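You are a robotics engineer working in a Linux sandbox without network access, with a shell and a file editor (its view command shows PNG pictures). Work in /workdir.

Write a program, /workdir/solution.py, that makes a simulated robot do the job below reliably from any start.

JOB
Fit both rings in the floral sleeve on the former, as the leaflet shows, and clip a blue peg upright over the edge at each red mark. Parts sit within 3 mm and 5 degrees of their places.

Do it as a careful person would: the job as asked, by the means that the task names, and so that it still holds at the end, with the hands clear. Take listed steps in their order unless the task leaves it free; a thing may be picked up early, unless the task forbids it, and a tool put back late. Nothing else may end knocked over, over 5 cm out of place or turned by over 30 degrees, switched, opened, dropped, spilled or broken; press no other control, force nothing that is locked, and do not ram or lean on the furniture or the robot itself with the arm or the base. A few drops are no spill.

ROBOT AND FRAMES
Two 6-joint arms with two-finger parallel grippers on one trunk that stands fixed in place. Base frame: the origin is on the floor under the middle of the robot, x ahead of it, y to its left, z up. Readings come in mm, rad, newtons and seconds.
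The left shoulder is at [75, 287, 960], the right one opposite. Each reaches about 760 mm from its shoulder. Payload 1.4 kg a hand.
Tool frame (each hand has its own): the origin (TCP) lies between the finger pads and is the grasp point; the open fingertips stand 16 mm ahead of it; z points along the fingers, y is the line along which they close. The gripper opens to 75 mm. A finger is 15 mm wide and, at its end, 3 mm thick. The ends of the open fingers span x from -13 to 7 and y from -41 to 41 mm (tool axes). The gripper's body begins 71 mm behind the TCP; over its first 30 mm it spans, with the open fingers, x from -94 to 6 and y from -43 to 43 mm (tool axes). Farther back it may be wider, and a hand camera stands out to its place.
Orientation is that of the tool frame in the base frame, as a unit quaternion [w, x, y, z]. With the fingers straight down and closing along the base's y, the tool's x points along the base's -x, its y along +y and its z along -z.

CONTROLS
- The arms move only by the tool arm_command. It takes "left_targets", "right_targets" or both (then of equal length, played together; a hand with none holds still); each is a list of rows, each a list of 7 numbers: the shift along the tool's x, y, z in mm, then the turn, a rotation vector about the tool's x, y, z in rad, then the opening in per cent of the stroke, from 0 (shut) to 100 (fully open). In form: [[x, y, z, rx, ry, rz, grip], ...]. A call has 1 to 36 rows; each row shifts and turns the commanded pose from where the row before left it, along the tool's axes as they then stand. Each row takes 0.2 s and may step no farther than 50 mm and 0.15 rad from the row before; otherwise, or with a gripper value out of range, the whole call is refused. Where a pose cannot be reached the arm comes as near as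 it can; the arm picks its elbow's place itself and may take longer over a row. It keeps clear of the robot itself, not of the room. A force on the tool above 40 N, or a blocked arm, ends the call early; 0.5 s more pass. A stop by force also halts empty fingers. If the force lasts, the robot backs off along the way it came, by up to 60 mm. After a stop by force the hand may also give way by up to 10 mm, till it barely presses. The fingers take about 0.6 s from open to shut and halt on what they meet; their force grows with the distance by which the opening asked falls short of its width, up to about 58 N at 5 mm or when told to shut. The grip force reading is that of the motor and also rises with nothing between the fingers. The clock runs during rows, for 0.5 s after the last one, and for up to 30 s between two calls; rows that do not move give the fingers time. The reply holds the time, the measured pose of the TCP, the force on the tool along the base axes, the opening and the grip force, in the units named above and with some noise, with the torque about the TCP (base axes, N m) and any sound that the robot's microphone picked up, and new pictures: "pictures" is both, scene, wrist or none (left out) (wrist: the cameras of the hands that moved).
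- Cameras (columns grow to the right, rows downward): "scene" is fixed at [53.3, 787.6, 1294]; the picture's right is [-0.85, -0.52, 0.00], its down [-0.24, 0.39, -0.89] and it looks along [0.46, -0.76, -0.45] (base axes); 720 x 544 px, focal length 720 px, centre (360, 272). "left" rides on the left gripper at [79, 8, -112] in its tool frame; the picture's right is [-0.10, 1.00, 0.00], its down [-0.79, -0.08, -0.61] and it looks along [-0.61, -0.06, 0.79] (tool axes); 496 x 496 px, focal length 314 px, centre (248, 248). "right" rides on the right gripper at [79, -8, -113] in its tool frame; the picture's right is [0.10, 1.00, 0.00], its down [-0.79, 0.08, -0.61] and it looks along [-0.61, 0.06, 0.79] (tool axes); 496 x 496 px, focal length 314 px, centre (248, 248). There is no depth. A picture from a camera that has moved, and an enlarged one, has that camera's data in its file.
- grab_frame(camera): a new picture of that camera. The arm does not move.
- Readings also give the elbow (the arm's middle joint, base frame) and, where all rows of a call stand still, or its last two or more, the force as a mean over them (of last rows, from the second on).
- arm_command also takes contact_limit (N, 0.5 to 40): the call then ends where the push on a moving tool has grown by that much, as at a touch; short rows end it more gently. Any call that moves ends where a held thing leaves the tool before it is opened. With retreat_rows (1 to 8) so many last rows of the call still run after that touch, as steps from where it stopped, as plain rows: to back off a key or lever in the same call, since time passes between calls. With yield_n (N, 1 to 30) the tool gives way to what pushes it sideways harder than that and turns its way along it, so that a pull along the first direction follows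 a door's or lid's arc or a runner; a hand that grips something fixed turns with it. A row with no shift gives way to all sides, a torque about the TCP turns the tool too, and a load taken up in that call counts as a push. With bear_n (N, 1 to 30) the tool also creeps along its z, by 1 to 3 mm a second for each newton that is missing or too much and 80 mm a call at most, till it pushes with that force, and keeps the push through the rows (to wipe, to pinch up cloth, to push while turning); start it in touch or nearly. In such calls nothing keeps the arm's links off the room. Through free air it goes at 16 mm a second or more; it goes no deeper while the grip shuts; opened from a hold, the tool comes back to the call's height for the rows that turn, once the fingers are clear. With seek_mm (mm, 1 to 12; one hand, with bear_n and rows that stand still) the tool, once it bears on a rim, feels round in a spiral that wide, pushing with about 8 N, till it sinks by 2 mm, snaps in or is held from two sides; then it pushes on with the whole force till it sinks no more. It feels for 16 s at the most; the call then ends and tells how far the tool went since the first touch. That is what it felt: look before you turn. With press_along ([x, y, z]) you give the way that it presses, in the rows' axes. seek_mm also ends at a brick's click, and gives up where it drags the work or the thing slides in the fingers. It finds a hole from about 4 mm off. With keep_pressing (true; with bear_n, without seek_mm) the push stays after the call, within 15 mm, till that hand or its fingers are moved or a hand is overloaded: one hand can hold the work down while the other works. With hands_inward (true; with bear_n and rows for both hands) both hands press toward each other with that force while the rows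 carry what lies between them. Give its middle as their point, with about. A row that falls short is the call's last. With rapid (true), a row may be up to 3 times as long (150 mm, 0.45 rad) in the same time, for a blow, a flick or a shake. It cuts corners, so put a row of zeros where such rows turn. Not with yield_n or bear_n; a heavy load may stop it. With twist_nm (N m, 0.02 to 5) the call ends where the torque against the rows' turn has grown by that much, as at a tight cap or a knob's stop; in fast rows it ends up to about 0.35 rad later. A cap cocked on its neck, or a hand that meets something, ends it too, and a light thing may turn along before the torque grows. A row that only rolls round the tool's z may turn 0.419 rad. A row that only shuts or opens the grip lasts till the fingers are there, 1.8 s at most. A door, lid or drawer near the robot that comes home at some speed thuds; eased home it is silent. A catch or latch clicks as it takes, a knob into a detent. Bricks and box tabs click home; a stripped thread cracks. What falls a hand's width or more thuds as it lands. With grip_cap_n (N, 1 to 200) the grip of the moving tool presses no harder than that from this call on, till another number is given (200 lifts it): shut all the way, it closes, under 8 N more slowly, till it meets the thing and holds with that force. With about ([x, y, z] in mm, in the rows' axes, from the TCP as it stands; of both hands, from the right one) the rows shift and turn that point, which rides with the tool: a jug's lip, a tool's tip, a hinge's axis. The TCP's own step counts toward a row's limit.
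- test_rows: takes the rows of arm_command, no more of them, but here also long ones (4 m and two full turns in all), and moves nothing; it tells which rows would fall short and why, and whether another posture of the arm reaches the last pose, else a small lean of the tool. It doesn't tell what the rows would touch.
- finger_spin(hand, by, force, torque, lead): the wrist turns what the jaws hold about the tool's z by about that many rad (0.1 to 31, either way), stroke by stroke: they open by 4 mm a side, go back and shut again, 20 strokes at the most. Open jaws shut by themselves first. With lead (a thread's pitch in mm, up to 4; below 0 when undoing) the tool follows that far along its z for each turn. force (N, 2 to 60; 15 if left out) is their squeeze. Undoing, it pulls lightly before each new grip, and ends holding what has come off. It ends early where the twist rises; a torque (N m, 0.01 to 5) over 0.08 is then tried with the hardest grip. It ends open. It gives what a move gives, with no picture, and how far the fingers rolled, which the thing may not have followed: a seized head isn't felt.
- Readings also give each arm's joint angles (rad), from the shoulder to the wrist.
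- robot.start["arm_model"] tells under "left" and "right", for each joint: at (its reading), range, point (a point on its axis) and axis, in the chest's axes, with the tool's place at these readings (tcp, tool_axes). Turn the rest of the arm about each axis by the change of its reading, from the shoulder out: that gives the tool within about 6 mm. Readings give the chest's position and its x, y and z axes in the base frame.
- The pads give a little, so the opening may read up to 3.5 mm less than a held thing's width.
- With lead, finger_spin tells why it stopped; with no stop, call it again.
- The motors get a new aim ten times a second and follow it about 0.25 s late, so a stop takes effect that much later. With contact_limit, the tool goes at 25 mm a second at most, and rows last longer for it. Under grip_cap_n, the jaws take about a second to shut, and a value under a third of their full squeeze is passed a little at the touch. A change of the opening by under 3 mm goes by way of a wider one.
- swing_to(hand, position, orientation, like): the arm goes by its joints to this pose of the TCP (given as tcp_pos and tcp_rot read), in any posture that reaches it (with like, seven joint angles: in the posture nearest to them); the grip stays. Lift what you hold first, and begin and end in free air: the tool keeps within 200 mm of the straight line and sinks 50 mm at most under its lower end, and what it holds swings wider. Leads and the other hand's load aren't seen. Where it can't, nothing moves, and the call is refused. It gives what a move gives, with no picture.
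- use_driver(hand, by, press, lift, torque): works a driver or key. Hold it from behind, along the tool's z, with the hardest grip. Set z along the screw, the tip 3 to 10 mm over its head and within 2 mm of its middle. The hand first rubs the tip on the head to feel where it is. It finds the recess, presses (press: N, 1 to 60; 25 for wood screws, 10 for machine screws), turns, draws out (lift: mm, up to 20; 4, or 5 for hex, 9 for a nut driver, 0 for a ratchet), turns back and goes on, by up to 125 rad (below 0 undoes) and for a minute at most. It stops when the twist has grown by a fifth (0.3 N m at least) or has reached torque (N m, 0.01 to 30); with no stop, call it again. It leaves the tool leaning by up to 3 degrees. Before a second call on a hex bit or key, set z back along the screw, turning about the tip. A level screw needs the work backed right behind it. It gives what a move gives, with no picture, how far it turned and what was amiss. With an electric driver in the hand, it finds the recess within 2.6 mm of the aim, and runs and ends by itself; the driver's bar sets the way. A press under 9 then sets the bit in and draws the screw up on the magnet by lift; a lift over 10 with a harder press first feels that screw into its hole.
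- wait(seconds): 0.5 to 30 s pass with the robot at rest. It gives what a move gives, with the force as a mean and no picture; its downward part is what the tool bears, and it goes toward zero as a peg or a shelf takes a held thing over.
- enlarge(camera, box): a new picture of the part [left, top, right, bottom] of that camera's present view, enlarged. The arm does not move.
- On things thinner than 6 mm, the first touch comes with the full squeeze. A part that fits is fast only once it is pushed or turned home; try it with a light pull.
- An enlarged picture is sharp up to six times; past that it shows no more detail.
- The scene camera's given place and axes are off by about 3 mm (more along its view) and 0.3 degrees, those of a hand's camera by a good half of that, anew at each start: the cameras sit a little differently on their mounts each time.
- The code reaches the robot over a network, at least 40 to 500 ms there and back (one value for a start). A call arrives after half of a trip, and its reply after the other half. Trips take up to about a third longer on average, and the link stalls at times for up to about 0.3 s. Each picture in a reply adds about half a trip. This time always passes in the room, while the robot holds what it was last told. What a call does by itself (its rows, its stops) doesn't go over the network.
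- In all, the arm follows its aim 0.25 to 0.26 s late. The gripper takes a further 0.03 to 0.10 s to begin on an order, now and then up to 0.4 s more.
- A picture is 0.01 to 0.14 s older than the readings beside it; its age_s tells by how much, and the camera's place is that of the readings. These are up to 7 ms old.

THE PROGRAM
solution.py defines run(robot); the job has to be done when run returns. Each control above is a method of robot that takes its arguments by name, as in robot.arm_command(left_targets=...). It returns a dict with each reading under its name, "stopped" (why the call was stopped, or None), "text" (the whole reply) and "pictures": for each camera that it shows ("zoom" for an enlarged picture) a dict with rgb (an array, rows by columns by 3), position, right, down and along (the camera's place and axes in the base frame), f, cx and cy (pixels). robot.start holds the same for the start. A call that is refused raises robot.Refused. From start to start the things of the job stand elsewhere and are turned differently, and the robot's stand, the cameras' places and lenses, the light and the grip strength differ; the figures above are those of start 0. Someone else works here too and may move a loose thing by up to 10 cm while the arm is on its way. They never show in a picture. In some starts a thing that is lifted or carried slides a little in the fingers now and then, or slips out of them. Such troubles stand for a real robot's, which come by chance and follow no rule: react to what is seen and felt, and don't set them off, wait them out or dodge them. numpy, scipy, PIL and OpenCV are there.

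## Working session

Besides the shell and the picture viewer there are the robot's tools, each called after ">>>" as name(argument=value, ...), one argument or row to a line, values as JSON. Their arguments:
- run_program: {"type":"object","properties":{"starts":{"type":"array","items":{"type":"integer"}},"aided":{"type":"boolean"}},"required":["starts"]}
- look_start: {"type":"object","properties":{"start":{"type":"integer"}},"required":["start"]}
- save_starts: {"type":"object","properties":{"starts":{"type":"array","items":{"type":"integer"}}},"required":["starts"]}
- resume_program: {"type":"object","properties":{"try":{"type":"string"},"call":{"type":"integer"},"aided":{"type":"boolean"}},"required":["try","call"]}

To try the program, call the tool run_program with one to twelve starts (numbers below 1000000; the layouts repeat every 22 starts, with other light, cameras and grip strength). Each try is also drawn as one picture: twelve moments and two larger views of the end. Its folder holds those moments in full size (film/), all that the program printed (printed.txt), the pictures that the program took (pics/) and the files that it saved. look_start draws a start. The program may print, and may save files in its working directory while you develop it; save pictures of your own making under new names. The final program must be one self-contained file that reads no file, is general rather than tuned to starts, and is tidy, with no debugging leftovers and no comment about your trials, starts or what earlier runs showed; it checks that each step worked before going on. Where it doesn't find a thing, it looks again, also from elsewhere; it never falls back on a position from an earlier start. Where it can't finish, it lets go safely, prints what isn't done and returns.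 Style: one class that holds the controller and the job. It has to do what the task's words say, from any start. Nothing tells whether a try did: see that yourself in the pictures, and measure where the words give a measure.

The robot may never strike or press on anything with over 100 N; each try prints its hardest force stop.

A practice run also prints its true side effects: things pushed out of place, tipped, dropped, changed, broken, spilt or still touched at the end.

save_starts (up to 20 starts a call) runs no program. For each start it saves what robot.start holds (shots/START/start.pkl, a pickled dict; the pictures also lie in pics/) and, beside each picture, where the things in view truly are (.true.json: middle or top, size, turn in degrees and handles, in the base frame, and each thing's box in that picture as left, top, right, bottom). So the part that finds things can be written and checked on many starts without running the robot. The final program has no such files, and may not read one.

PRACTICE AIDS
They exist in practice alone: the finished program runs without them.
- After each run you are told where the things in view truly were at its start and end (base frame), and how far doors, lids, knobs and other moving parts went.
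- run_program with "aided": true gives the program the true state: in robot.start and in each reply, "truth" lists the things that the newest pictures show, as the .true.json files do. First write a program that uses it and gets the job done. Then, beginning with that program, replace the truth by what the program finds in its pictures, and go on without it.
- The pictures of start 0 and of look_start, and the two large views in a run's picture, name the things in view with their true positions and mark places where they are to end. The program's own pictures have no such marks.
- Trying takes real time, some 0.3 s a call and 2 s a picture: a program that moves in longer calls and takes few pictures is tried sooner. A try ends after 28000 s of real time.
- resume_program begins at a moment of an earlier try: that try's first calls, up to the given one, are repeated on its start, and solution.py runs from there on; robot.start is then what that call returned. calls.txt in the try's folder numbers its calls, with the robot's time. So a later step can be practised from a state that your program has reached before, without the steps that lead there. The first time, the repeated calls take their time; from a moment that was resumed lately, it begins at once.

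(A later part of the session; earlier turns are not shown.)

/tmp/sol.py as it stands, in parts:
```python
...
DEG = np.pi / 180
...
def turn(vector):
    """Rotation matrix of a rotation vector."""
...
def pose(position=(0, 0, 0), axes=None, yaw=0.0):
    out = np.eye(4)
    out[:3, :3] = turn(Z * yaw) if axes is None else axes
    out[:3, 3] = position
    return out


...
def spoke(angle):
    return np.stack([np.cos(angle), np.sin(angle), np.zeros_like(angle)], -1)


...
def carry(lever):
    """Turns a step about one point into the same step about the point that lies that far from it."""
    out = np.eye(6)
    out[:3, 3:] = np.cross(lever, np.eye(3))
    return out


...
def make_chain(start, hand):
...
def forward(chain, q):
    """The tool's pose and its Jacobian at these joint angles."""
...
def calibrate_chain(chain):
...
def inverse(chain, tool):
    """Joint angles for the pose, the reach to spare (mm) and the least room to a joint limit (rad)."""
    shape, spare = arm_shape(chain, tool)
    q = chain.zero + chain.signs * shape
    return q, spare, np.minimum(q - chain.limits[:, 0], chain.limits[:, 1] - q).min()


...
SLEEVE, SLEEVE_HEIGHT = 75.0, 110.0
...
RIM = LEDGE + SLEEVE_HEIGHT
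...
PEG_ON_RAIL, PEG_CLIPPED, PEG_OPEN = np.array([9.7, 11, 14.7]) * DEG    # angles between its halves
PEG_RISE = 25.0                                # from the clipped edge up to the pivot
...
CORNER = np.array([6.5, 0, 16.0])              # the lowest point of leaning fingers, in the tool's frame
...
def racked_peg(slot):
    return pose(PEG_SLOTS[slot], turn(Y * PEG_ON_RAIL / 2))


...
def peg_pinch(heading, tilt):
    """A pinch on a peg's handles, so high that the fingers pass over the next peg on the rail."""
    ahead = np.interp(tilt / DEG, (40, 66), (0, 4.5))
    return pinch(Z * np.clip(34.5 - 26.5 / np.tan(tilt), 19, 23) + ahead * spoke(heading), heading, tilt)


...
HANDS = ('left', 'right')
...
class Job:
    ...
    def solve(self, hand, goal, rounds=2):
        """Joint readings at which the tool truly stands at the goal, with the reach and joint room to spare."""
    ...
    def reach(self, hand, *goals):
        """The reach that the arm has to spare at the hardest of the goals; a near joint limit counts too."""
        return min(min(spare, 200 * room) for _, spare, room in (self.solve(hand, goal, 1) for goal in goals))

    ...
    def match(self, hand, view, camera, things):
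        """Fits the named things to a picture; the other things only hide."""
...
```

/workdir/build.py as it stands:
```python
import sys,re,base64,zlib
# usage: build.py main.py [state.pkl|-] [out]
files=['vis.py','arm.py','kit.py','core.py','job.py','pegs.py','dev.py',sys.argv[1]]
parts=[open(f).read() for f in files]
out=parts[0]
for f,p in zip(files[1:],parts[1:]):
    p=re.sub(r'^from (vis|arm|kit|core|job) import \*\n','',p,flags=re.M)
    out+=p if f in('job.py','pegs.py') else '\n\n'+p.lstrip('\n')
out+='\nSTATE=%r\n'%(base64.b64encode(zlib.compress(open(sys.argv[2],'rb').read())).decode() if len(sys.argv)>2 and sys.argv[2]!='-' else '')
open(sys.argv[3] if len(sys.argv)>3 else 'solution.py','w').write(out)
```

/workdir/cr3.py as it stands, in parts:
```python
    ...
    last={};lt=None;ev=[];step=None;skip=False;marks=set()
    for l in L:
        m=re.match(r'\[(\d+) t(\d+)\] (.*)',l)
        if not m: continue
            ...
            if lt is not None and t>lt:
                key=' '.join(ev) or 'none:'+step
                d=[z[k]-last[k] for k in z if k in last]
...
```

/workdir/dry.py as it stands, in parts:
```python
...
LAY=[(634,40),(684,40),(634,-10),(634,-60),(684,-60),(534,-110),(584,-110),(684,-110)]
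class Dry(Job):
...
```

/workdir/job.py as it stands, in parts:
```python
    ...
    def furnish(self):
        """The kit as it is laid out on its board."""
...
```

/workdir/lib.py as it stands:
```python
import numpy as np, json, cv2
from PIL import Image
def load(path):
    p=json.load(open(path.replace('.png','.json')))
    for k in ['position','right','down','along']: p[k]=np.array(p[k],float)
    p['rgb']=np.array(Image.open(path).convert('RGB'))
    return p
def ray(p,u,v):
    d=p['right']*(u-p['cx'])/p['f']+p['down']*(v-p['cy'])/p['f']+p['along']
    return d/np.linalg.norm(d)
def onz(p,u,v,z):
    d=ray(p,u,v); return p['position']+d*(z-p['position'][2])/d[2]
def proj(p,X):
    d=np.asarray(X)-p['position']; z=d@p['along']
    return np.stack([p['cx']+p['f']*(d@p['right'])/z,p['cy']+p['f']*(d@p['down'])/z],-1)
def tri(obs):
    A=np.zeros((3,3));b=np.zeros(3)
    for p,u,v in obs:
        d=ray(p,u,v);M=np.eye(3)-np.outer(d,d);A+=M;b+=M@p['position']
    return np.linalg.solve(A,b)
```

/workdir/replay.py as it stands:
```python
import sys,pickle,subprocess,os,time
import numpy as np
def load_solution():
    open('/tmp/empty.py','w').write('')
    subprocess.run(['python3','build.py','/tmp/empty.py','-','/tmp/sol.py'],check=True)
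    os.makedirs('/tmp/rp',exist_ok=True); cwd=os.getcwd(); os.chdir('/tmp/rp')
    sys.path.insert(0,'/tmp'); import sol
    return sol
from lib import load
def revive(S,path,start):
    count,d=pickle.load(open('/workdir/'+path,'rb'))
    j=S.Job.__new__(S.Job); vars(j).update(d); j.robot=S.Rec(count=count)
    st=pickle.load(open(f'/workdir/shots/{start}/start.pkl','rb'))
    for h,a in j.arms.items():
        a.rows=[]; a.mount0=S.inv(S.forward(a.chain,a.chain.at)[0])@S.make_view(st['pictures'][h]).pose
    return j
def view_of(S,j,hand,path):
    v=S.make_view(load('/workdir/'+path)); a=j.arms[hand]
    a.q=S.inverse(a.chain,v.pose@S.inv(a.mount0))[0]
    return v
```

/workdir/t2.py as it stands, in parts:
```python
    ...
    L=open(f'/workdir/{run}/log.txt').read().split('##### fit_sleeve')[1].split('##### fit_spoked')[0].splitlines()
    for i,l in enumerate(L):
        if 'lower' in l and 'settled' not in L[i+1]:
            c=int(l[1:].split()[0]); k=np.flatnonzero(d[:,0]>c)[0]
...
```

View /tmp/m.png

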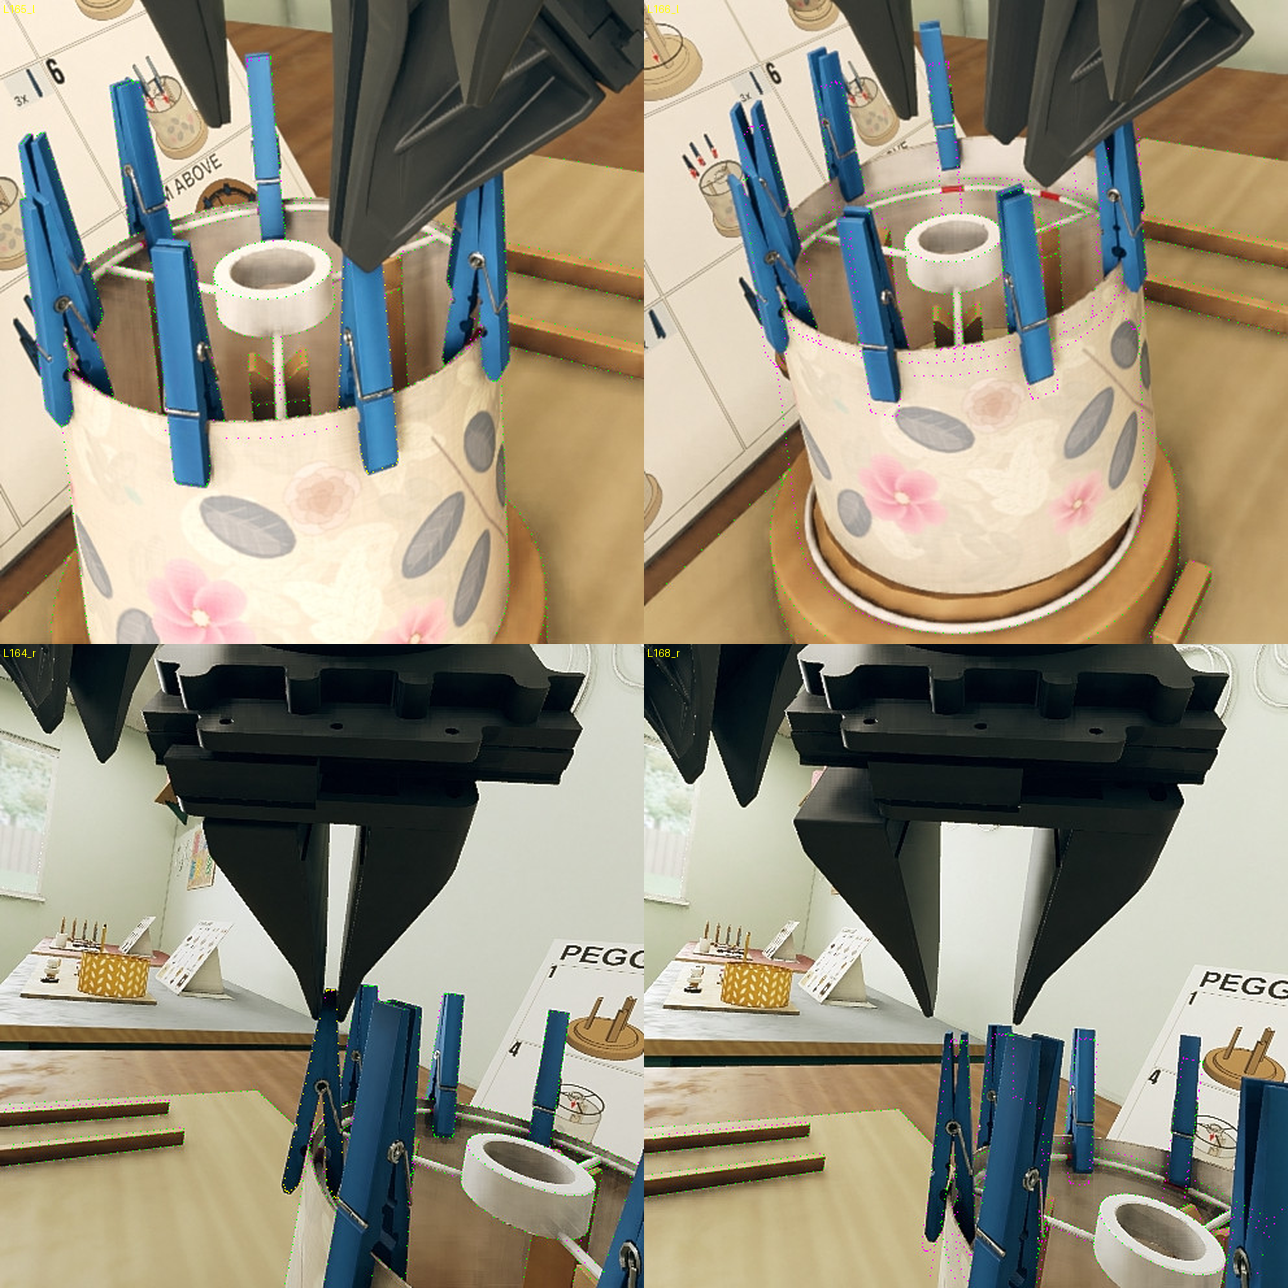

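```bash
cd /workdir && python3 - <<'EOF'
s=open('cr3.py').read()
s=s.replace("for l in L:\n","for i,l in enumerate(L):\n")
s=s.replace("key=' '.join(ev) or 'none:'+step","nx=next((re.search(r'peg error \\d+|peg placed|grip|turned|CREEP|settled',y)[0] for y in L[i:] if re.search(r'peg error \\d+|peg placed|grip|turned|CREEP|settled',y)),'')\n                key=(' '.join(ev) or 'none:'+step)+' -> '+nx")
open('cr3.py','w').write(s)
EOF
python3 cr3.py 026_start0 026_start1 026_start9 026_start11; for s in 0 1 9 11; do grep -h "settled\|peg error\|peg placed\|clip_peg" runs/026_start$s/log.txt | sed -n '/clip_peg/,$p' | awk '/peg error 22/{n=0;print; next} {print}' | grep -B1 "peg error 0\|peg placed" | grep -v "^--" | cut -c1-90 | head -40 > /tmp/c$s.txt; done; paste /tmp/c0.txt /tmp/c11.txt | column -t -s$'\t' | cut -c1-190
```

```text
grip turned clip_peg -> settled          sum  30.0 n   84 events  20 per event 0.357 per 100 s 1.62  dt 22.0
e22 -> peg error 0                       sum  29.0 n  143 events  32 per event 0.203 per 100 s 3.42  dt 5.9
e0 -> peg placed                         sum  12.0 n  135 events  31 per event 0.089 per 100 s 2.19  dt 4.1
grip -> settled                          sum   9.0 n  188 events  39 per event 0.048 per 100 s 0.38  dt 12.6
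none:clip_peg -> peg error 22            sum   2.0 n  142 events  32 per event 0.014 per 100 s 0.28  dt 5.1
e0 -> peg error 0                        sum   2.0 n   75 events  16 per event 0.027 per 100 s 0.60  dt 4.4
grip turned -> settled                   sum   1.0 n    3 events   1 per event 0.333 per 100 s 2.56  dt 13.0
e22 -> peg error 22                      sum   0.0 n   56 events  13 per event 0.000 per 100 s 0.00  dt 3.7
placed clip_peg -> settled               sum   0.0 n   47 events  12 per event 0.000 per 100 s 0.00  dt 9.9
placed turn_former -> settled            sum   0.0 n   64 events  16 per event 0.000 per 100 s 0.00  dt 8.1
placed experiment -> CREEP               sum   0.0 n   32 events   4 per event 0.000 per 100 s 0.00  dt 6.8
creep -> CREEP                           sum   0.0 n  180 events  20 per event 0.000 per 100 s 0.00  dt 31.4
placed -> settled                        sum   0.0 n    8 events   1 per event 0.000 per 100 s 0.00  dt 6.0bash: column: command not found
```

```bash
cd /workdir && cat > r9.py <<'EOF'
from dry import *
for lay in LAY:
    j=Dry(lay); j.furnish()
    print('==',lay)
    for hand in HANDS:
        for sgn in (-1,1):
            row=[]
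            for a in range(20,360,20):
                place=pose(SLEEVE*spoke(a*DEG)+Z*(RIM+PEG_RISE+22),turn(Z*a*DEG)@turn(Y*PEG_ON_RAIL/2))
                ok=[(t,j.reach(hand,place@peg_pinch(sgn*np.pi/2,t*DEG))) for t in range(20,76,2)]
                g=[t for t,s in ok if s>18]
                row.append(f'{g[0]}-{g[-1]}' if g else f'({max(s for t,s in ok):.0f})' if max(s for t,s in ok)>0 else '.')
            print(f'{hand[0]}{sgn:+d}',' '.join(f'{x:>5s}' for x in row))
    print('   ',' '.join(f'{a:5d}' for a in range(20,360,20)))
    for sgn in (-1,1):
        row=[]
        for k in (0,2,4,6,8):
            g=[t for t in range(20,76,2) if j.reach('right',racked_peg(k)@peg_pinch(sgn*85*DEG,t*DEG))>18]
            row.append(f'{g[0]}-{g[-1]}' if g else '.')
        g=[t for t in range(20,76,2) if j.reach('left',racked_peg(2)@peg_pinch(-80*DEG,t*DEG))>18]
        print('  rail right',sgn,row,'left slot2',g[:1],g[-1:])
EOF
python3 r9.py
```

```text
== (634, 40)
l-1     . 66-74 54-74 46-74 42-74 44-74     .     .     .     .     .     .     .     .     .     .     .
l+1     .     .     .     .     .     .     .     . 54-74 42-74 42-74 48-74 58-74  (16)     .     .     .
r-1     .     .     .     . 72-74 58-74 52-74 50-74 62-74     .     .     .     .     .     .     .     .
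r+1     .     .     .     .     .     .     .     .     .     .     . 64-74 52-74 52-74 58-74 72-74     .
       20    40    60    80   100   120   140   160   180   200   220   240   260   280   300   320   340
  rail right -1 ['.', '20-30', '20-42', '20-54', '20-68'] left slot2 [42] [74]
  rail right 1 ['20-74', '20-74', '20-74', '20-62', '20-50'] left slot2 [42] [74]
== (684, 40)
l-1     .     . 66-74 56-74 52-74 58-74     .     .     .     .     .     .     .     .     .     .     .
l+1     .     .     .     .     .     .     .     .   (9) 56-74 52-74 58-74 68-74     .     .     .     .
r-1     .     .     .     .     . 70-74 62-74 64-74   (5)     .     .     .     .     .     .     .     .
r+1     .     .     .     .     .     .     .     .     .     .     .  (15) 62-74 62-74 72-74     .     .
       20    40    60    80   100   120   140   160   180   200   220   240   260   280   300   320   340
  rail right -1 ['.', '.', '20-30', '20-50', '20-68'] left slot2 [54] [74]
  rail right 1 ['20-74', '20-74', '20-74', '20-62', '20-42'] left slot2 [54] [74]
== (634, -10)
l-1     . 70-74 56-74 48-74 48-74 56-74     .     .     .     .     .     .     .     .     .     .     .
l+1     .     .     .     .     .     .     .     . 58-74 48-74 48-74 54-74 66-74     .     .     .     .
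r-1     .     .     .     . 64-74 52-74 46-74 46-74 58-74     .     .     .     .     .     .     .     .
r+1     .     .     .     .     .     .     .     .     .     .     . 50-74 44-74 48-74 54-74 68-74     .
       20    40    60    80   100   120   140   160   180   200   220   240   260   280   300   320   340
  rail right -1 ['20-28', '20-40', '20-52', '20-64', '20-74'] left slot2 [52] [74]
  rail right 1 ['20-74', '20-74', '20-64', '20-52', '20-40'] left slot2 [52] [74]
== (634, -60)
l-1     . 74-74 60-74 54-74 54-74 70-74     .     .     .     .     .     .     .     .     .     .     .
l+1     .     .     .     .     .     .     .     . 64-74 54-74 54-74 62-74  (11)     .     .     .     .
r-1     .     .     . 72-74 56-74 46-74 40-74 40-74 54-74     .     .     .     .     .     .     .     .
r+1     .     .     .     .     .     .     .     .     .     . 74-74 42-74 40-74 44-74 52-74 66-74     .
       20    40    60    80   100   120   140   160   180   200   220   240   260   280   300   320   340
  rail right -1 ['20-38', '20-50', '20-62', '20-74', '20-74'] left slot2 [62] [74]
  rail right 1 ['20-74', '20-66', '20-54', '20-42', '20-30'] left slot2 [62] [74]
== (684, -60)
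l-1     .     . 72-74 66-74 66-74   (1)     .     .     .     .     .     .     .     .     .     .     .
l+1     .     .     .     .     .     .     .     .   (1) 66-74 66-74 72-74     .     .     .     .     .
r-1     .     .     .     . 66-74 56-74 52-74 54-74   (6)     .     .     .     .     .     .     .     .
r+1     .     .     .     .     .     .     .     .     .     .     . 56-74 50-74 54-74 64-74     .     .
       20    40    60    80   100   120   140   160   180   200   220   240   260   280   300   320   340
  rail right -1 ['20-24', '20-42', '20-62', '20-74', '20-74'] left slot2 [] []
  rail right 1 ['20-74', '20-68', '20-50', '20-30', '.'] left slot2 [] []
== (534, -110)
l-1 70-74 54-74 46-74 42-74 42-74 68-74     .     .     .     .     .     .     .     .     .     .     .
l+1     .     .     .     .     .     .     . 60-74 42-74 42-74 46-74 56-74 70-74     .     .     .     .
r-1     .     . 64-74 44-74 32-74 24-74 20-74 20-74 20-74 20-38     .     .     .     .     .     .     .
r+1     .     .     .     .     .     .     .     .     . 20-28 20-74 20-74 20-74 22-74 30-74 40-74 58-74
       20    40    60    80   100   120   140   160   180   200   220   240   260   280   300   320   340
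  rail right -1 ['20-40', '20-54', '20-68', '20-74', '20-74'] left slot2 [56] [74]
  rail right 1 ['20-64', '20-50', '20-36', '20-22', '.'] left slot2 [56] [74]
== (584, -110)
l-1     . 66-74 54-74 50-74 52-74  (14)     .     .     .     .     .     .     .     .     .     .     .
l+1     .     .     .     .     .     .     .     . 54-74 50-74 54-74 62-74   (4)     .     .     .     .
r-1     .     . 74-74 52-74 40-74 32-74 26-74 22-74 20-74     .     .     .     .     .     .     .     .
r+1     .     .     .     .     .     .     .     .     .     . 20-74 22-74 26-74 32-74 40-74 52-74 74-74
       20    40    60    80   100   120   140   160   180   200   220   240   260   280   300   320   340
  rail right -1 ['20-44', '20-56', '20-70', '20-74', '20-74'] left slot2 [64] [74]
  rail right 1 ['20-66', '20-54', '20-40', '20-28', '.'] left slot2 [64] [74]
== (684, -110)
l-1     .     .   (5) 72-74  (14)     .     .     .     .     .     .     .     .     .     .     .     .
l+1     .     .     .     .     .     .     .     .     . 74-74 74-74     .     .     .     .     .     .
r-1     .     .     . 74-74 58-74 50-74 46-74 52-74     .     .     .     .     .     .     .     .     .
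r+1     .     .     .     .     .     .     .     .     .     . 68-74 48-74 48-74 52-74 62-74   (0)     .
       20    40    60    80   100   120   140   160   180   200   220   240   260   280   300   320   340
  rail right -1 ['20-38', '20-58', '20-74', '20-74', '20-74'] left slot2 [] []
  rail right 1 ['20-72', '20-54', '20-34', '.', '.'] left slot2 [] []
```

```bash
cd /workdir && sed -n 14,60p e9.py; head -60 runs/025_start4/e.txt | cut -c1-150; awk '$1>=427 && $1<=449' runs/026_start1/sends.txt | python3 -c "
import sys,numpy as np
np.set_printoptions(precision=1,suppress=True,linewidth=200)
a=np.array([[float(x) for x in l.split()] for l in sys.stdin])
for p,c in zip(a,a[1:]): print(int(c[0]),int(c[2]),'daim',(c[4:10]-p[4:10])*1e3,'dq',(c[10:16]-p[10:16])*1e3,'aim-q',(c[4:10]-c[10:16])*1e3)
"
```

```text
    j.swing(h,inverse(arm.chain,pose([330,-300,1030],tool_axes(0,15*DEG)))[0])
    q0=np.array([0.0,0.865,0.93,0.47,1.57,0.0]); T=forward(arm.chain,q0)[0]
    q0=inverse(arm.chain,raised(T,950-T[2,3]))[0] if T[2,3]<930 else q0
    print('pose',forward(arm.chain,q0)[0][:3,3],q0,file=out)
    j.swing(h,q0-np.array([0,0.05,0,0,0,0]))
    z0=forward(arm.chain,q0)[0][:3,3]
    def log(tag): print(f'{tag:8s} t{j.readings["time_s"]:5.1f} q {f(arm.q-q0)} | p {f((np.array(j.readings[h+"_tcp_pos"])-z0)/1e3)}',file=out)
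    up=np.array([0,-0.06,-0.02,0.04,0,0])
    def ramp(goal,shares,**o):
        a=arm.aim; j.play(h,[a+(goal-a)*s for s in shares],**o)
    lin=[.25,.5,.75,1]
    for tag,move in (('rows',lambda g:ramp(g,lin)),('swing',lambda g:j.swing(h,g)),('slow',lambda g:ramp(g,[.3,.6,.8,.9,.95,.975,.99,1])),
                     ('limit',lambda g:ramp(g,lin,contact_limit=30)),('one',lambda g:ramp(g,[1]))):
        for k in range(8):
            ramp(q0+up,[.5,1]); move(q0); log(tag)
        truth()
    for tag,move in (('j4rows',lambda g:ramp(g,[1])),('j4swing',lambda g:j.swing(h,g))):
        for k in range(14):
            move(q0+np.array([0,-0.015,0,0.015*(-1)**k,0,0])); log(tag)
        truth()
TRUTH  [806.0, 806.0, 806.0, 806.0, 806.0, 806.0, 806.0] [9.7, 9.7, 9.7, 9.7, 9.7, 9.7]
pose [ 689.46 -300.09  947.58] [0.   0.86 0.93 0.47 1.57 0.  ]
rows     t  8.5 q  -2.2 -19.9  11.7  -7.3  -0.8   1.5 | p  -0.5  -1.2   8.5
rows     t 11.7 q  -1.5  -5.0 -17.5  12.4  -1.2   1.9 | p   1.0  -0.6   8.2
rows     t 14.8 q  -1.9 -23.7  12.0  -6.9  -0.8   1.6 | p  -0.6  -1.0  10.6
rows     t 17.7 q  -1.4 -19.5  20.9 -11.1   0.8   1.7 | p  -1.4  -0.9   5.0
rows     t 20.8 q  -2.0 -17.1   3.6  -2.3   0.9   2.0 | p   0.0  -1.3   9.3
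rows     t 23.8 q   0.2 -11.3   9.0  -6.2   2.8   3.1 | p  -0.2  -0.2   4.1
rows     t 26.9 q  -2.9 -28.4  33.4 -19.9  -1.2  -2.0 | p  -2.2  -1.7   6.6
rows     t 29.9 q  -0.4 -21.6  20.5  -7.5  -0.9  -2.1 | p  -1.9  -0.2   5.9
TRUTH  [806.0, 806.0, 806.0, 806.0, 806.0, 806.0, 806.0] [9.7, 9.7, 9.7, 9.7, 9.7, 9.7]
swing    t 32.9 q  -0.2 -20.8   4.6  -1.0  -0.7  -0.1 | p  -0.6  -0.0  11.0
swing    t 35.3 q  -0.2 -14.0   1.4   6.0  -0.7  -0.1 | p  -1.3  -0.0   7.1
swing    t 37.7 q  -0.8 -21.3   0.4  -5.7   0.5  -0.1 | p   1.1  -0.5  13.7
swing    t 40.4 q  -0.7 -22.4  -0.2  -2.0   0.7   1.8 | p   0.5  -0.4  14.1
swing    t 42.9 q  -0.3 -18.3   4.0   7.8   1.1   1.8 | p  -1.9  -0.3   8.2
swing    t 45.5 q  -3.1 -21.9  -0.3  -2.3  -0.9   0.3 | p   0.7  -1.8  13.8
swing    t 47.9 q  -1.4 -19.2  -5.7  -2.5   0.7   0.2 | p   1.8  -0.9  14.5
swing    t 50.3 q  -0.8 -20.0  -1.2  -6.2   0.7   0.3 | p   1.5  -0.5  13.7
TRUTH  [806.0, 806.0, 806.0, 806.0, 806.0, 806.0, 806.0] [9.7, 9.7, 9.7, 9.7, 9.7, 9.7]
slow     t 54.7 q   0.4 -15.4  -2.0   4.1   2.6   1.9 | p  -0.1  -0.1   9.6
slow     t 58.5 q   0.2 -19.8  12.1  -4.1   2.8   3.1 | p  -1.3  -0.2   7.7
slow     t 62.4 q   0.6 -16.8  11.7  -9.1   3.0   1.8 | p  -0.1  -0.0   6.9
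slow     t 66.3 q  -1.3 -12.2   2.1  -0.8  -0.8   1.7 | p  -0.2  -0.5   6.7
slow     t 70.1 q  -2.0 -20.6  17.5 -13.1  -0.9   0.1 | p  -0.5  -1.1   7.5
slow     t 73.9 q  -2.4 -11.2   6.9  -6.4  -1.4   0.2 | p   0.2  -1.2   4.9
slow     t 77.7 q  -1.5 -13.8   8.2  -7.6  -1.2   1.9 | p   0.1  -0.6   6.3
slow     t 81.5 q  -0.4 -16.2  11.1  -9.3   1.1   1.8 | p   0.0  -0.4   6.7
TRUTH  [806.0, 806.0, 806.0, 806.0, 806.0, 806.0, 806.0] [9.7, 9.7, 9.7, 9.7, 9.7, 9.7]
limit    t 86.0 q  -1.7 -11.2  10.6  -7.7   0.9   2.1 | p  -0.1  -1.1   3.6
limit    t 89.8 q  -1.6 -19.6  14.0  -7.1  -1.2   1.9 | p  -1.0  -0.7   7.3
limit    t 93.5 q   0.1 -12.9   0.0  -6.1   1.1   1.9 | p   1.2  -0.0   8.8
limit    t 97.2 q  -0.9 -23.0  26.1 -20.3   0.3   2.0 | p  -0.6  -0.5   6.4
limit    t100.9 q  -1.4 -23.3  16.0 -18.3   0.7   0.2 | p   0.8  -0.9  10.5
limit    t104.7 q  -1.8 -32.3  36.9 -25.1   0.7   0.1 | p  -1.9  -1.2   8.5
limit    t108.4 q  -0.6 -29.0  32.8 -27.0   0.7   1.9 | p  -0.6  -0.3   8.5
limit    t112.3 q  -1.0 -20.0  20.9 -20.1   0.7   1.8 | p   0.1  -0.6   6.8
TRUTH  [806.0, 806.0, 806.0, 806.0, 806.0, 806.0, 806.0] [9.7, 9.7, 9.7, 9.7, 9.7, 9.7]
one      t115.3 q   1.6 -37.6  44.2 -34.0   1.4   2.1 | p  -1.5   0.9  10.1
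one      t117.7 q  -3.2 -39.0  31.1 -22.0  -0.8   1.8 | p  -1.1  -1.8  14.4
one      t120.3 q   1.9 -42.7  46.7 -35.3   0.8   1.9 | p  -1.5   1.1  12.4
one      t122.8 q  -0.1 -28.8  36.6 -30.3  -0.7  -0.1 | p  -0.6   0.1   7.3
one      t125.3 q   2.7 -17.7  19.7 -17.7   2.9   3.1 | p  -0.1   1.4   5.4
one      t127.7 q   1.3 -25.3  22.6 -20.1   3.1   3.3 | p  -0.1   0.4   9.4
one      t130.1 q   1.1 -33.4  32.7 -28.5   2.4   0.1 | p  -0.2   0.4  11.4
one      t132.8 q  -1.0 -29.0  40.0 -35.0  -0.9   0.3 | p  -0.6  -0.3   6.8
TRUTH  [806.0, 806.0, 806.0, 806.0, 806.0, 806.0, 806.0] [9.7, 9.7, 9.7, 9.7, 9.7, 9.7]
j4rows   t134.4 q  -0.3 -26.9  41.3 -25.9  -1.1   0.1 | p  -2.3  -0.0   3.5
j4rows   t135.7 q  -2.7 -26.2  39.5 -35.0  -3.0   0.2 | p  -0.6  -1.1   5.4
j4rows   t137.0 q   0.1 -27.3  33.0 -12.7  -1.0   1.7 | p  -3.5   0.3   5.1
j4rows   t138.1 q   0.1 -27.3  32.9 -36.8  -1.1   0.2 | p   1.0   0.3   9.0
j4rows   t139.2 q  -1.1 -26.9  25.7  -6.1  -3.0   0.0 | p  -3.2  -0.1   6.8
j4rows   t140.5 q  -0.9 -25.4  24.3 -32.4  -3.0   0.1 | p   1.9   0.1  10.7
j4rows   t141.7 q   1.2 -27.0  25.9 -16.0  -1.2   0.4 | p  -1.5   1.1   8.3
j4rows   t142.8 q  -0.5 -26.0  28.1 -28.2  -3.2  -0.2 | p   0.5   0.1   8.7
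j4rows   t143.9 q  -1.4 -27.2  29.6 -18.2  -3.0  -0.0 | p  -1.7  -0.3   7.3
j4rows   t145.1 q   0.3 -26.9  27.6 -35.5  -1.1   0.2 | p   1.9   0.4  10.7
j4rows   t146.2 q  -1.6 -27.2  27.8 -16.1  -1.4  -0.1 | p  -1.8  -0.8   7.7
j4rows   t147.3 q  -2.1 -26.9  31.5 -37.6  -2.6  -0.4 | p   1.6  -0.9   9.4
j4rows   t148.4 q  -1.1 -27.4  31.6 -18.3  -1.2  -2.2 | p  -2.1  -0.5   6.6
429 1 daim [-6.8 -0.3 -7.8  3.8 -3.  -4.5] dq [-4.4 -1.4 -0.2 -5.6 -1.6 -0.4] aim-q [ -5.2   5.2 -38.   17.4 -10.    1. ]
431 4 daim [  1.3 -18.1 104.4 -85.5   4.2  -1.2] dq [ -0.4 -11.2  86.  -69.7   0.1  -0.1] aim-q [ -3.5  -1.7 -19.5   1.6  -5.9  -0.1]
432 1 daim [ 10.2   5.9  23.  -25.6  13.3  10.7] dq [  5.8   0.4  27.8 -32.7   3.7  10.2] aim-q [  0.8   3.8 -24.3   8.7   3.8   0.4]
433 1 daim [ -0.8   0.3 -16.   18.4   1.2 -13.4] dq [ 1.2 -1.5  0.1  0.6  3.5 -5. ] aim-q [ -1.1   5.5 -40.4  26.5   1.4  -8.1]
434 1 daim [-1.2 -1.   3.7 -3.6 -1.2  3.7] dq [-1.   0.1  0.1  0.  -1.1 -0.1] aim-q [ -1.4   4.4 -36.8  22.8   1.4  -4.3]
435 1 daim [ 1.6  0.1 -0.3  1.4  2.  -0. ] dq [-0.  -0.3 -0.3  3.8 -0.2 -2.1] aim-q [  0.2   4.7 -36.9  20.5   3.5  -2.3]
437 1 daim [ 0.2 -0.6  0.8 -9.7  0.4 12.6] dq [ 0.5 -0.9 -5.1  0.4  0.8  6.7] aim-q [ -0.2   5.  -31.   10.4   3.1   3.7]
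440 1 daim [ 2.9 -0.6  3.3 -3.5  4.6 -6.6] dq [ 1.  -0.1 -0.2 -0.1  0.3 -1.4] aim-q [  1.7   4.6 -27.4   7.    7.4  -1.5]
441 1 daim [ 0.2 -0.1  0.7 -1.1  2.1  3.9] dq [ 3.4  0.8 -1.3 -1.7 10.9  4. ] aim-q [ -1.5   3.6 -25.4   7.6  -1.3  -1.6]
442 1 daim [ -8.1   0.6  -1.7   4.6 -12.5  -8.7] dq [-4.6 -1.2  4.9 -2.6 -5.2 -9.4] aim-q [ -5.    5.5 -32.1  14.9  -8.7  -1. ]
443 1 daim [ 4.6 -0.9  0.8 -0.8  5.9 12.9] dq [ 2.5 -2.   7.2 -4.8  1.4  9.1] aim-q [ -2.9   6.6 -38.4  18.9  -4.2   2.8]
445 1 daim [-2.9 -2.1  1.9  1.3  3.5 -6.5] dq [-1.1 -0.3 -4.1  8.9  3.6 -3.6] aim-q [ -4.7   4.8 -32.4  11.3  -4.2  -0.1]
446 1 daim [  1.7  -0.2   2.9 -11.8  -7.2   7.8] dq [  0.2  -0.1  -1.  -10.8  -3.9   9. ] aim-q [ -3.2   4.6 -28.5  10.3  -7.5  -1.4]
449 1 daim [0. 0. 0. 0. 0. 0.] dq [ 1.  -0.1 -0.4 -0.3  0.2 -0.5] aim-q [ -4.2   4.8 -28.2  10.6  -7.7  -0.9]
```

```bash
cd /workdir && cat > sg1.py <<'EOF'
from replay import *
S=load_solution(); from sol import *
import glob
rows=[]
for f in sorted(glob.glob('/workdir/runs/02[46]_start*/sends.txt')):
    st=int(f.split('start')[1].split('/')[0])
    start=pickle.load(open(f'/workdir/shots/{st}/start.pkl','rb'))
    a=np.loadtxt(f)
    for h,hand in enumerate(HANDS):
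        ch=calibrate_chain(make_chain(start,hand)); b=a[a[:,1]==h]
        for p,c in zip(b,b[1:]):
            T,J=forward(ch,c[10:16]); spare=inverse(ch,T)[1]
            Jc=carry(T[:3,:3]@CORNER)@J
            rows.append(dict(run=f.split('/')[-2],h=h,n=c[2],call=c[0],aim0=p[4:10],q0=p[10:16],aim=c[4:10],q=c[10:16],J=Jc,spare=spare,T=T,force=c[16:19]))
pickle.dump(rows,open('/tmp/sends.pkl','wb')); print(len(rows))
EOF
python3 sg1.py; cat > sg2.py <<'EOF'
import pickle,numpy as np
np.set_printoptions(precision=1,suppress=True,linewidth=200)
R=pickle.load(open('/tmp/sends.pkl','rb'))
for run in ('026_start1','026_start0','026_start9','026_start11'):
  for lo,hi in ((0,15),(15,25),(25,40),(40,80),(80,300)):
    r=[x for x in R if x['run']==run and x['h']==1 and lo<x['spare']<hi]
    if len(r)<8: continue
    d=np.array([x['aim']-x['q'] for x in r])*1e3; dq=np.array([x['q']-x['q0'] for x in r])*1e3
    s=''
    for k in (1,2,3):
        up,dn=d[dq[:,k]>4,k],d[dq[:,k]<-4,k]
        s+=f' | j{k} + {np.mean(up):5.1f}±{np.std(up):4.1f} - {np.mean(dn):5.1f}±{np.std(dn):4.1f}'
    print(run,lo,hi,len(r),s)
EOF
python3 sg2.py 2>/dev/null
```

```text
4069
026_start1 15 25 25  | j1 +  14.0±13.9 -   4.8±19.5 | j2 + -29.4±25.9 - -21.0±25.4 | j3 +   4.9±14.6 -  12.0±13.3
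026_start1 25 40 172  | j1 +  19.8± 9.0 -  10.8±21.3 | j2 + -15.8±21.2 - -29.7±16.7 | j3 +  20.1±13.1 -   7.3±14.5
026_start1 40 80 57  | j1 +  18.3± 4.9 -   2.8±14.5 | j2 + -18.5±11.4 - -21.9± 7.7 | j3 +  13.2± 6.6 -   9.8± 8.6
026_start1 80 300 27  | j1 +  12.0± 3.0 -  -4.5±13.7 | j2 +   1.0± 8.1 - -13.0± 5.7 | j3 +   2.9± 5.3 -   1.8± 9.5
026_start0 15 25 61  | j1 +   6.3± 7.9 -  -3.1±15.4 | j2 +  10.2±12.6 -   2.2±15.3 | j3 +  -0.8± 9.8 -  -9.1±10.5
026_start0 25 40 59  | j1 +   1.3± 5.2 - -24.9± 7.0 | j2 +   9.5±11.0 -   1.3± 9.2 | j3 +  -1.6± 5.9 - -10.3± 8.0
026_start0 40 80 16  | j1 +  10.2± 2.4 -  -1.2±21.0 | j2 +   2.9±12.5 -   0.8± 6.5 | j3 +   0.1± 4.8 -  -1.2± 7.3
026_start0 80 300 45  | j1 +  11.1± 2.8 - -10.1±13.2 | j2 +   8.5± 7.0 -   1.8± 6.1 | j3 +  -3.9± 5.2 -  -6.9± 4.8
026_start9 25 40 73  | j1 +   5.2±13.4 - -13.9±11.5 | j2 +  11.8± 9.0 -   1.3±11.6 | j3 +  -1.1± 8.4 - -14.1± 9.1
026_start9 40 80 73  | j1 +   8.5±13.0 -  -6.6±15.3 | j2 +   7.9± 8.0 -   6.3± 8.9 | j3 +  -5.0± 9.0 - -10.6± 6.3
026_start9 80 300 54  | j1 +  11.0± 1.7 -  -5.4±11.6 | j2 +   6.9± 5.6 -  -2.8± 4.2 | j3 +  -3.7± 7.5 -  -9.5± 4.6
026_start11 0 15 13  | j1 +   1.6±11.8 -   3.3±14.8 | j2 + -11.0±13.1 -  -4.3±12.7 | j3 +  -9.9±10.8 -  -3.9±11.1
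026_start11 15 25 46  | j1 +   7.9±10.3 -  -0.9±15.3 | j2 +  -5.7±14.2 -  -3.2±17.1 | j3 +  -3.3±10.2 -  -3.5±11.3
026_start11 25 40 80  | j1 +  15.7± 8.0 -  -8.2± 9.0 | j2 +  -1.7±10.4 - -13.6±10.9 | j3 +   4.5± 8.3 -  -2.7± 6.5
026_start11 40 80 41  | j1 +  16.6± 5.1 -   9.4±31.5 | j2 +  10.0±41.1 -  -6.3± 5.8 | j3 +   1.0±11.5 - -19.7±55.2
026_start11 80 300 8  | j1 +  12.8± 3.4 - -16.2± 0.0 | j2 +   0.3± 5.3 -  -9.1± 0.0 | j3 +  -6.8± 0.0 -  -2.3± 8.5
```

```bash
cd /workdir && cat > sg3.py <<'EOF'
import pickle,numpy as np,itertools
np.set_printoptions(precision=2,suppress=True,linewidth=200)
R=pickle.load(open('/tmp/sends.pkl','rb'))
F=np.array([3.4, 17, 8, 9.5, 5, 5.3])*1e-3; SS=np.array([2, 1.5, 6, 9, 2.5, 2])*1e-3
seqs={}
for x in R: seqs.setdefault((x['run'],x['h']),[]).append(x)
def rotz(a): c,s=np.cos(a),np.sin(a); return np.kron(np.eye(2),np.array([[c,s,0],[-s,c,0],[0,0,1]]))
for s in seqs.values():
    for x in s:
        x['dq']=x['q']-x['q0']; x['small']=x['n']<=2 and np.abs(x['aim']-x['aim0']).max()>1e-4; x['none']=np.abs(x['aim']-x['aim0']).max()<=1e-4
        x['r']=x['aim']-x['q']-F*np.tanh(x['dq']/SS); x['Ja']=rotz(x['q'][0])@x['J']
def test(space,al,als,lift=1.0,clip=9):
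    out=[];first=[]
    for s in seqs.values():
        c=np.zeros(6); prev=None
        for x in s:
            if x['none']: continue
            M=x['Ja'] if space else np.eye(6)
            cj=np.linalg.solve(M,c)
            if x['small'] and x['spare']<60 and np.abs(x['force']).max()<8:
                e=x['Ja']@(x['r']-cj)
                (out if prev and prev['small'] else first).append(e[:3])
            a=als if x['small'] else al
            d=(x['r']-cj)*[1,lift,1,1,1,1]
            c=M@np.clip(cj+a*d,-clip,clip); prev=x
    f=lambda e:np.percentile(np.abs(e),68,axis=0)
    print(space,al,als,lift,clip,'first',f(first),'later',f(out),len(first),len(out))
test(0,0,0)
test(0,0,0.3,1,0.02)
for sp in (0,1):
    for al,als in ((0,0.3),(0,0.6),(0,1),(0.3,0.3),(0.3,0.6),(0.6,0.6),(1,1)): test(sp,al,als)
EOF
python3 sg3.py
```

```text
0 0 0 1.0 9 first [1.48 1.46 5.9 ] later [2.12 2.03 7.31] 406 1160
0 0 0.3 1 0.02 first [1.41 1.56 6.43] later [1.63 1.69 7.32] 406 1160
0 0 0.3 1.0 9 first [1.39 1.56 6.43] later [1.49 1.66 6.98] 406 1160
0 0 0.6 1.0 9 first [1.55 1.63 6.9 ] later [1.56 1.65 7.78] 406 1160
0 0 1 1.0 9 first [1.76 1.91 7.62] later [1.88 1.99 9.37] 406 1160
0 0.3 0.3 1.0 9 first [1.32 1.43 7.11] later [1.47 1.66 7.17] 406 1160
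0 0.3 0.6 1.0 9 first [1.31 1.47 6.97] later [1.56 1.67 7.74] 406 1160
0 0.6 0.6 1.0 9 first [1.52 1.68 7.83] later [1.55 1.7  7.77] 406 1160
0 1 1 1.0 9 first [ 2.03  2.37 10.66] later [1.88 1.99 9.37] 406 1160
1 0 0.3 1.0 9 first [1.4  1.49 6.23] later [1.5  1.67 7.01] 406 1160
1 0 0.6 1.0 9 first [1.47 1.56 6.79] later [1.56 1.67 7.81] 406 1160
1 0 1 1.0 9 first [1.73 1.85 7.25] later [1.89 1.99 9.37] 406 1160
1 0.3 0.3 1.0 9 first [1.37 1.37 7.01] later [1.46 1.65 7.21] 406 1160
1 0.3 0.6 1.0 9 first [1.31 1.42 6.84] later [1.55 1.68 7.82] 406 1160
1 0.6 0.6 1.0 9 first [1.54 1.75 7.82] later [1.58 1.7  7.84] 406 1160
1 1 1 1.0 9 first [ 2.04  2.36 10.66] later [1.89 1.99 9.37] 406 1160
```

```bash
cd /workdir && for s in 0 1 9 11; do echo "== $s"; grep -h "settled\|peg error\|peg placed\|clip_peg" runs/026_start$s/log.txt | sed -n '/clip_peg/,$p' | grep -B1 "peg error 0\|peg placed" | grep -v "^--" | sed -E 's/^\[[0-9]+ t[0-9]+\] +//; s/\] \[.*//; s/ +/ /g; s/peg error 0/E/; s/peg placed/P/; s/settled/s/' | awk '{printf "%s] ", $0} /^P/{print ""}' | head -9; done
```

```text
== 0
s 4 [-0.3 0.5 -0.6] E [ 0.09 -0.87 0.57] P 4 [-0.05 -1.54 1.12] 
s 4 [-0.4 0.2 -0.3] E [0.63 0.08 0.13] P 5 [-0.16 0.69 -0.46] 
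s 1 [0.5 0.4 0.3] E [-0.67 -0.11 -0.82] P 6 [ 0.22 -0.3 -0.8 ] 
s 4 [ 0.5 -0.2 0. ] E [-0.67 0.31 0.13] P 7 [ 0.04 -0.19 1.15] 
s 0 [-0.7 0.6 -0.7] E [ 0.81 -0.75 0.5 ] P 8 [ 0.56 -1.05 0.67] 
s 1 [0.2 0.2 0.4] E [ 0.05 -0.06 -0.74] P 0 [ 0.55 0.21 -0.39] 
s 4 [-0.3 -2.1 3. ] E [ 0.24 2.49 -3.05] s 3 [-0.1 -0.3 0.4] E [ 0.28 0.31 -0.52] P 1 [ 0.59 0.09 -0.38] 
s 4 [-0.2 1.1 -2. ] E [ 0.26 -1.14 1.77] s 4 [-0.3 0.5 -0.9] E [ 0.48 -0.53 0.35] P 2 [ 0.28 -0.71 -0.47] 
s 2 [0.1 0. 0.4] E [ 0.28 0.14 -0.8 ] P 3 [ 0.49 0.08 -0.9 ] 
== 1
s 1 [ 0.3 0.1 -0. ] E [-0.11 -0.47 -0.27] P 4 [ 0.37 -1.08 -0.98] 
s 4 [ 0.2 -0.3 1.5] E [-0.56 -0.02 -1.44] s 4 [ 1.2 -1.2 3.9] E [-0.24 1.54 -3.87] s 2 [ 0.2 -0.3 0.7] E [-0.63 0.25 -0.58] P 5 [ 0.31 -0.65 -0.97] 
s 4 [-1.1 -0.7 1.7] E [ 0.73 0.37 -1.53] s 1 [ 0.4 0.4 -0.9] E [-0.04 -0.72 0.53] P 6 [ 0.06 -0.96 0.23] 
s 0 [ 1.2 -1. 0. ] E [-1.3 0.93 -0.2 ] P 7 [0.18 0.2 0.55] 
s 4 [-0. 0.4 -1.4] E [-0.06 -0.4 1.28] s 3 [ 0.6 0.3 -0.3] E [1. 0.03 0.53] P 8 [ 0.05 -0.14 0.17] 
s 4 [-0.9 -1.3 3.3] E [ 0.76 1.66 -3.21] s 3 [-0.1 -0.4 -0.8] E [-0.03 0.94 0.26] P 0 [ 0.43 0.52 -0.34] 
s 2 [-0.2 0.8 -0.3] E [ 0.48 -0.73 -0.31] P 1 [ 0.69 -1.39 -1.29] 
s 1 [ 0. -0.6 0.7] E [ 0.2 0.56 -0.89] P 2 [ 0.77 0.22 -1.28] 
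s 4 [-1.3 -2.1 3.6] E [ 1.15 2.08 -3.57] s 1 [-0.8 -1. 0.9] E [ 0.45 1.44 -1.44] s 4 [-1.5 -1.3 3.2] E [ 1.35 1.02 -3.2 ] s 2 [-0.5 0.4 0.5] E [ 0.42 0.02 -0.97] P 3 [-1.08 -1.27 0.26] 
== 9
s 4 [ 0.5 0.2 -1.4] E [-0.91 0.07 1.45] s 1 [ 0.7 -0.3 -0.9] E [-0.6 0.24 1.22] P 4 [-0.7 -0.03 0.67] 
s 4 [-0. 0.3 -1.6] E [-0.02 -0.29 1.44] s 4 [-0.3 0.3 1.6] E [ 0.36 0.01 -1.62] s 2 [-0.3 0.3 -0.3] E [ 0.05 -0.63 0.49] P 5 [-0.46 -0.37 0.5 ] 
s 1 [0.4 0.1 0.2] E [-0.37 0.34 -0.08] P 6 [ 0.15 0.46 -0.64] 
s 4 [-0. 1. -2.] E [ 0.08 -0.87 1.83] s 4 [ 0.1 -0.1 -0. ] E [0.26 0.32 0.38] P 7 [-0.1 0.27 -0.26] 
s 3 [ 0.4 -0.4 0. ] E [-0.45 1.41 -0.36] s 1 [ 0.4 -0.1 -0.1] E [ 0.53 -0.28 0.95] P 8 [ 0.14 -0.54 0.24] 
s 4 [ 0.5 0.9 -0.9] E [-0. -0.35 0.82] P 0 [ 0.71 -0.63 -0.13] 
s 2 [0.7 0.2 0.4] E [-0.45 0.2 -0.85] P 1 [ 0.59 0.5 -1.01] 
s 3 [-0.8 0. -0. ] E [ 0.93 0.97 -0.57] P 2 [ 0.86 0.9 -1.13] 
s 0 [ 0.2 -1. -0.4] E [-0.23 0.84 0.37] P 3 [ 0.82 0.56 -0.18] 
== 11
s 4 [-0.4 -0.4 1.1] E [-0.27 1.04 -0.92] P 4 [ 0.25 0.96 -1.7 ] 
s 1 [-0.5 0.5 -0. ] E [ 0.72 -0.03 -0.22] P 5 [ 0.48 0.33 -1.29] 
s 1 [-0.5 -0.1 -0.6] E [-0. -0.21 0.79] P 6 [-0.21 -0.51 -0.26] 
s 1 [-0.8 0.5 0.1] E [ 0.25 -0.16 0.24] P 7 [ 0.38 0.22 -0.79] 
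s 3 [-0.2 0.7 -0.8] E [ 0.29 -0.57 0.61] P 8 [ 0.16 -0.55 -0.23] 
s 4 [-1.7 -0.1 0.8] E [ 1.51 0.42 -0.91] P 0 [ 0.62 0.67 -1.68] 
s 2 [ 0.1 -0. 0.1] E [ 0.03 0.27 -0.26] P 1 [ 0.94 -0.14 -0.45] 
s 4 [-0.6 -0. -0.7] E [0.9 0.46 0.48] P 2 [ 0.95 -0.01 -0.39] 
s 3 [ 1. -0. -0.8] E [-0.26 -0.74 0.43] P 3 [ 0.61 -0.84 -0.56] 
```

```bash
cd /workdir && cat > sg4.py <<'EOF'
import pickle,numpy as np,re,sys
np.set_printoptions(precision=1,suppress=True,linewidth=200)
R=pickle.load(open('/tmp/sends.pkl','rb'))
C=np.array([6.5,0,16,1])
for run in sys.argv[1:]:
    L=open(f'runs/{run}/log.txt').read().split('\n'); S={int(x['call']):x for x in R if x['run']==run}
    print('==',run); a=None
    for l in L:
        m=re.match(r'\[(\d+) t\d+\] peg error (\d+) \[(.*?)\]',l)
        if m and m[2]=='22': a=int(m[1]); z22=float(m[3].split()[2]); seq=[]
        elif m and a:
            b=int(m[1]); e=float(m[3].split()[2]); xs=[S[k] for k in range(a+1,b+1) if k in S]
            z=np.array([(x['T']@C)[2] for x in xs]); z=z-z[-1]+e
            print(f'h{xs[0]["h"]} spare {xs[-1]["spare"]:.0f}',z,'  cmd dz',np.array([(x['J']@(x['aim']-x['aim0']))[2] for x in xs[1:]])); a=None
EOF
python3 sg4.py 026_start0 026_start1 026_start9 026_start11
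```

```text
== 026_start0
h1 spare 32 [4.3 3.4 1.6 2.6 0.6]   cmd dz [-6.  -3.1  1.8 -1.7]
h0 spare 29 [ 3.2 -3.7 -2.7  1.   0.1]   cmd dz [-11.1   3.7   1.   -3.9]
h1 spare 32 [ 2.4 -0.8]   cmd dz [-9.9]
h1 spare 33 [-3.   2.1  2.8 -4.   0.1]   cmd dz [-5.1 -4.  -1.7  5.1]
h0 spare 36 [0.5]   cmd dz []
h1 spare 27 [-2.5 -0.7]   cmd dz [-8.9]
h1 spare 32 [-1.5 -3.2  3.9  2.3 -3. ]   cmd dz [-5.4  1.3 -4.7 -1.3]
h0 spare 37 [3.5 2.5 1.9 1.8 1.8]   cmd dz [-6.5 -0.8 -0.6 -0.5]
h1 spare 34 [-3.3 -3.5 -0.8]   cmd dz [-3.6  0.8]
== 026_start1
h1 spare 40 [ 4.6 -0.3]   cmd dz [5.6]
h1 spare 34 [-2.7 -1.1 -1.1 -1.1 -1.4]   cmd dz [8.5 0.  0.2 0.4]
h1 spare 39 [ 6.4 -1.4  3.1  2.1 -1.5]   cmd dz [-5.2  4.8 -4.6 -0.9]
h1 spare 37 [-0.2]   cmd dz []
h1 spare 34 [0.7 2.4 1.  1.3 1.3]   cmd dz [ 4.2 -2.3  1.2 -0.6]
h1 spare 40 [ 5.5 -1.9 -3.5 -3.1 -3.2]   cmd dz [-6.4  3.3 -0.  -0.3]
h1 spare 37 [ 0.6  0.1 -0.3]   cmd dz [5.4 0.5]
h1 spare 34 [-0.8 -0.9]   cmd dz [3.6]
h1 spare 36 [ 2.7 -3.9 -3.2 -3.2 -3.6]   cmd dz [-9.4  3.5 -0.3 -0.2]
== 026_start9
h1 spare 38 [4.4 3.8 2.9 2.6 1.4]   cmd dz [-8.4 -1.2 -0.7 -0.7]
h1 spare 38 [ 1.9 -2.2 -2.   1.   1.4]   cmd dz [-8.1  4.4  0.4 -3.6]
h1 spare 61 [ 3.1 -0.1]   cmd dz [-3.]
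h1 spare 41 [6.4 0.4 0.9 2.2 1.8]   cmd dz [-7.1  1.2 -1.1 -1.6]
h1 spare 36 [-0.3 -1.8 -1.7 -0.4]   cmd dz [-6.4  1.2  0.3]
h1 spare 60 [ 3.2 -1.4 -1.2 -1.2  0.8]   cmd dz [-1.9  3.7  0.2  0.2]
h1 spare 37 [ 3.5  1.5 -0.8]   cmd dz [-9.5  0. ]
h1 spare 41 [ 4.1 -2.1 -2.3 -0.6]   cmd dz [-8.3  3.9  0.7]
h1 spare 58 [0.4]   cmd dz []
== 026_start11
h1 spare 32 [ 4.8  2.5  2.1 -1.4 -0.9]   cmd dz [ 7.4 -0.9 -0.1  3.3]
h0 spare 35 [ 5.9 -0.2]   cmd dz [-0.4]
h1 spare 36 [-0.   0.8]   cmd dz [8.6]
h1 spare 32 [2.5 0.2]   cmd dz [8.5]
h0 spare 34 [4.5 3.  0.9 0.6]   cmd dz [-0.1 -1.4  0.9]
h1 spare 31 [ 2.7  3.  -1.3 -1.5 -0.9]   cmd dz [ 7.7 -1.3  4.   0.9]
h1 spare 30 [ 3.6  0.1 -0.3]   cmd dz [5.4 3.3]
h0 spare 38 [3.7 2.6 2.5 1.3 0.5]   cmd dz [ 1.9 -0.9 -0.6 -0.2]
h1 spare 31 [2.4 1.1 1.5 0.4]   cmd dz [ 7.5 -0.3 -0.5]
```

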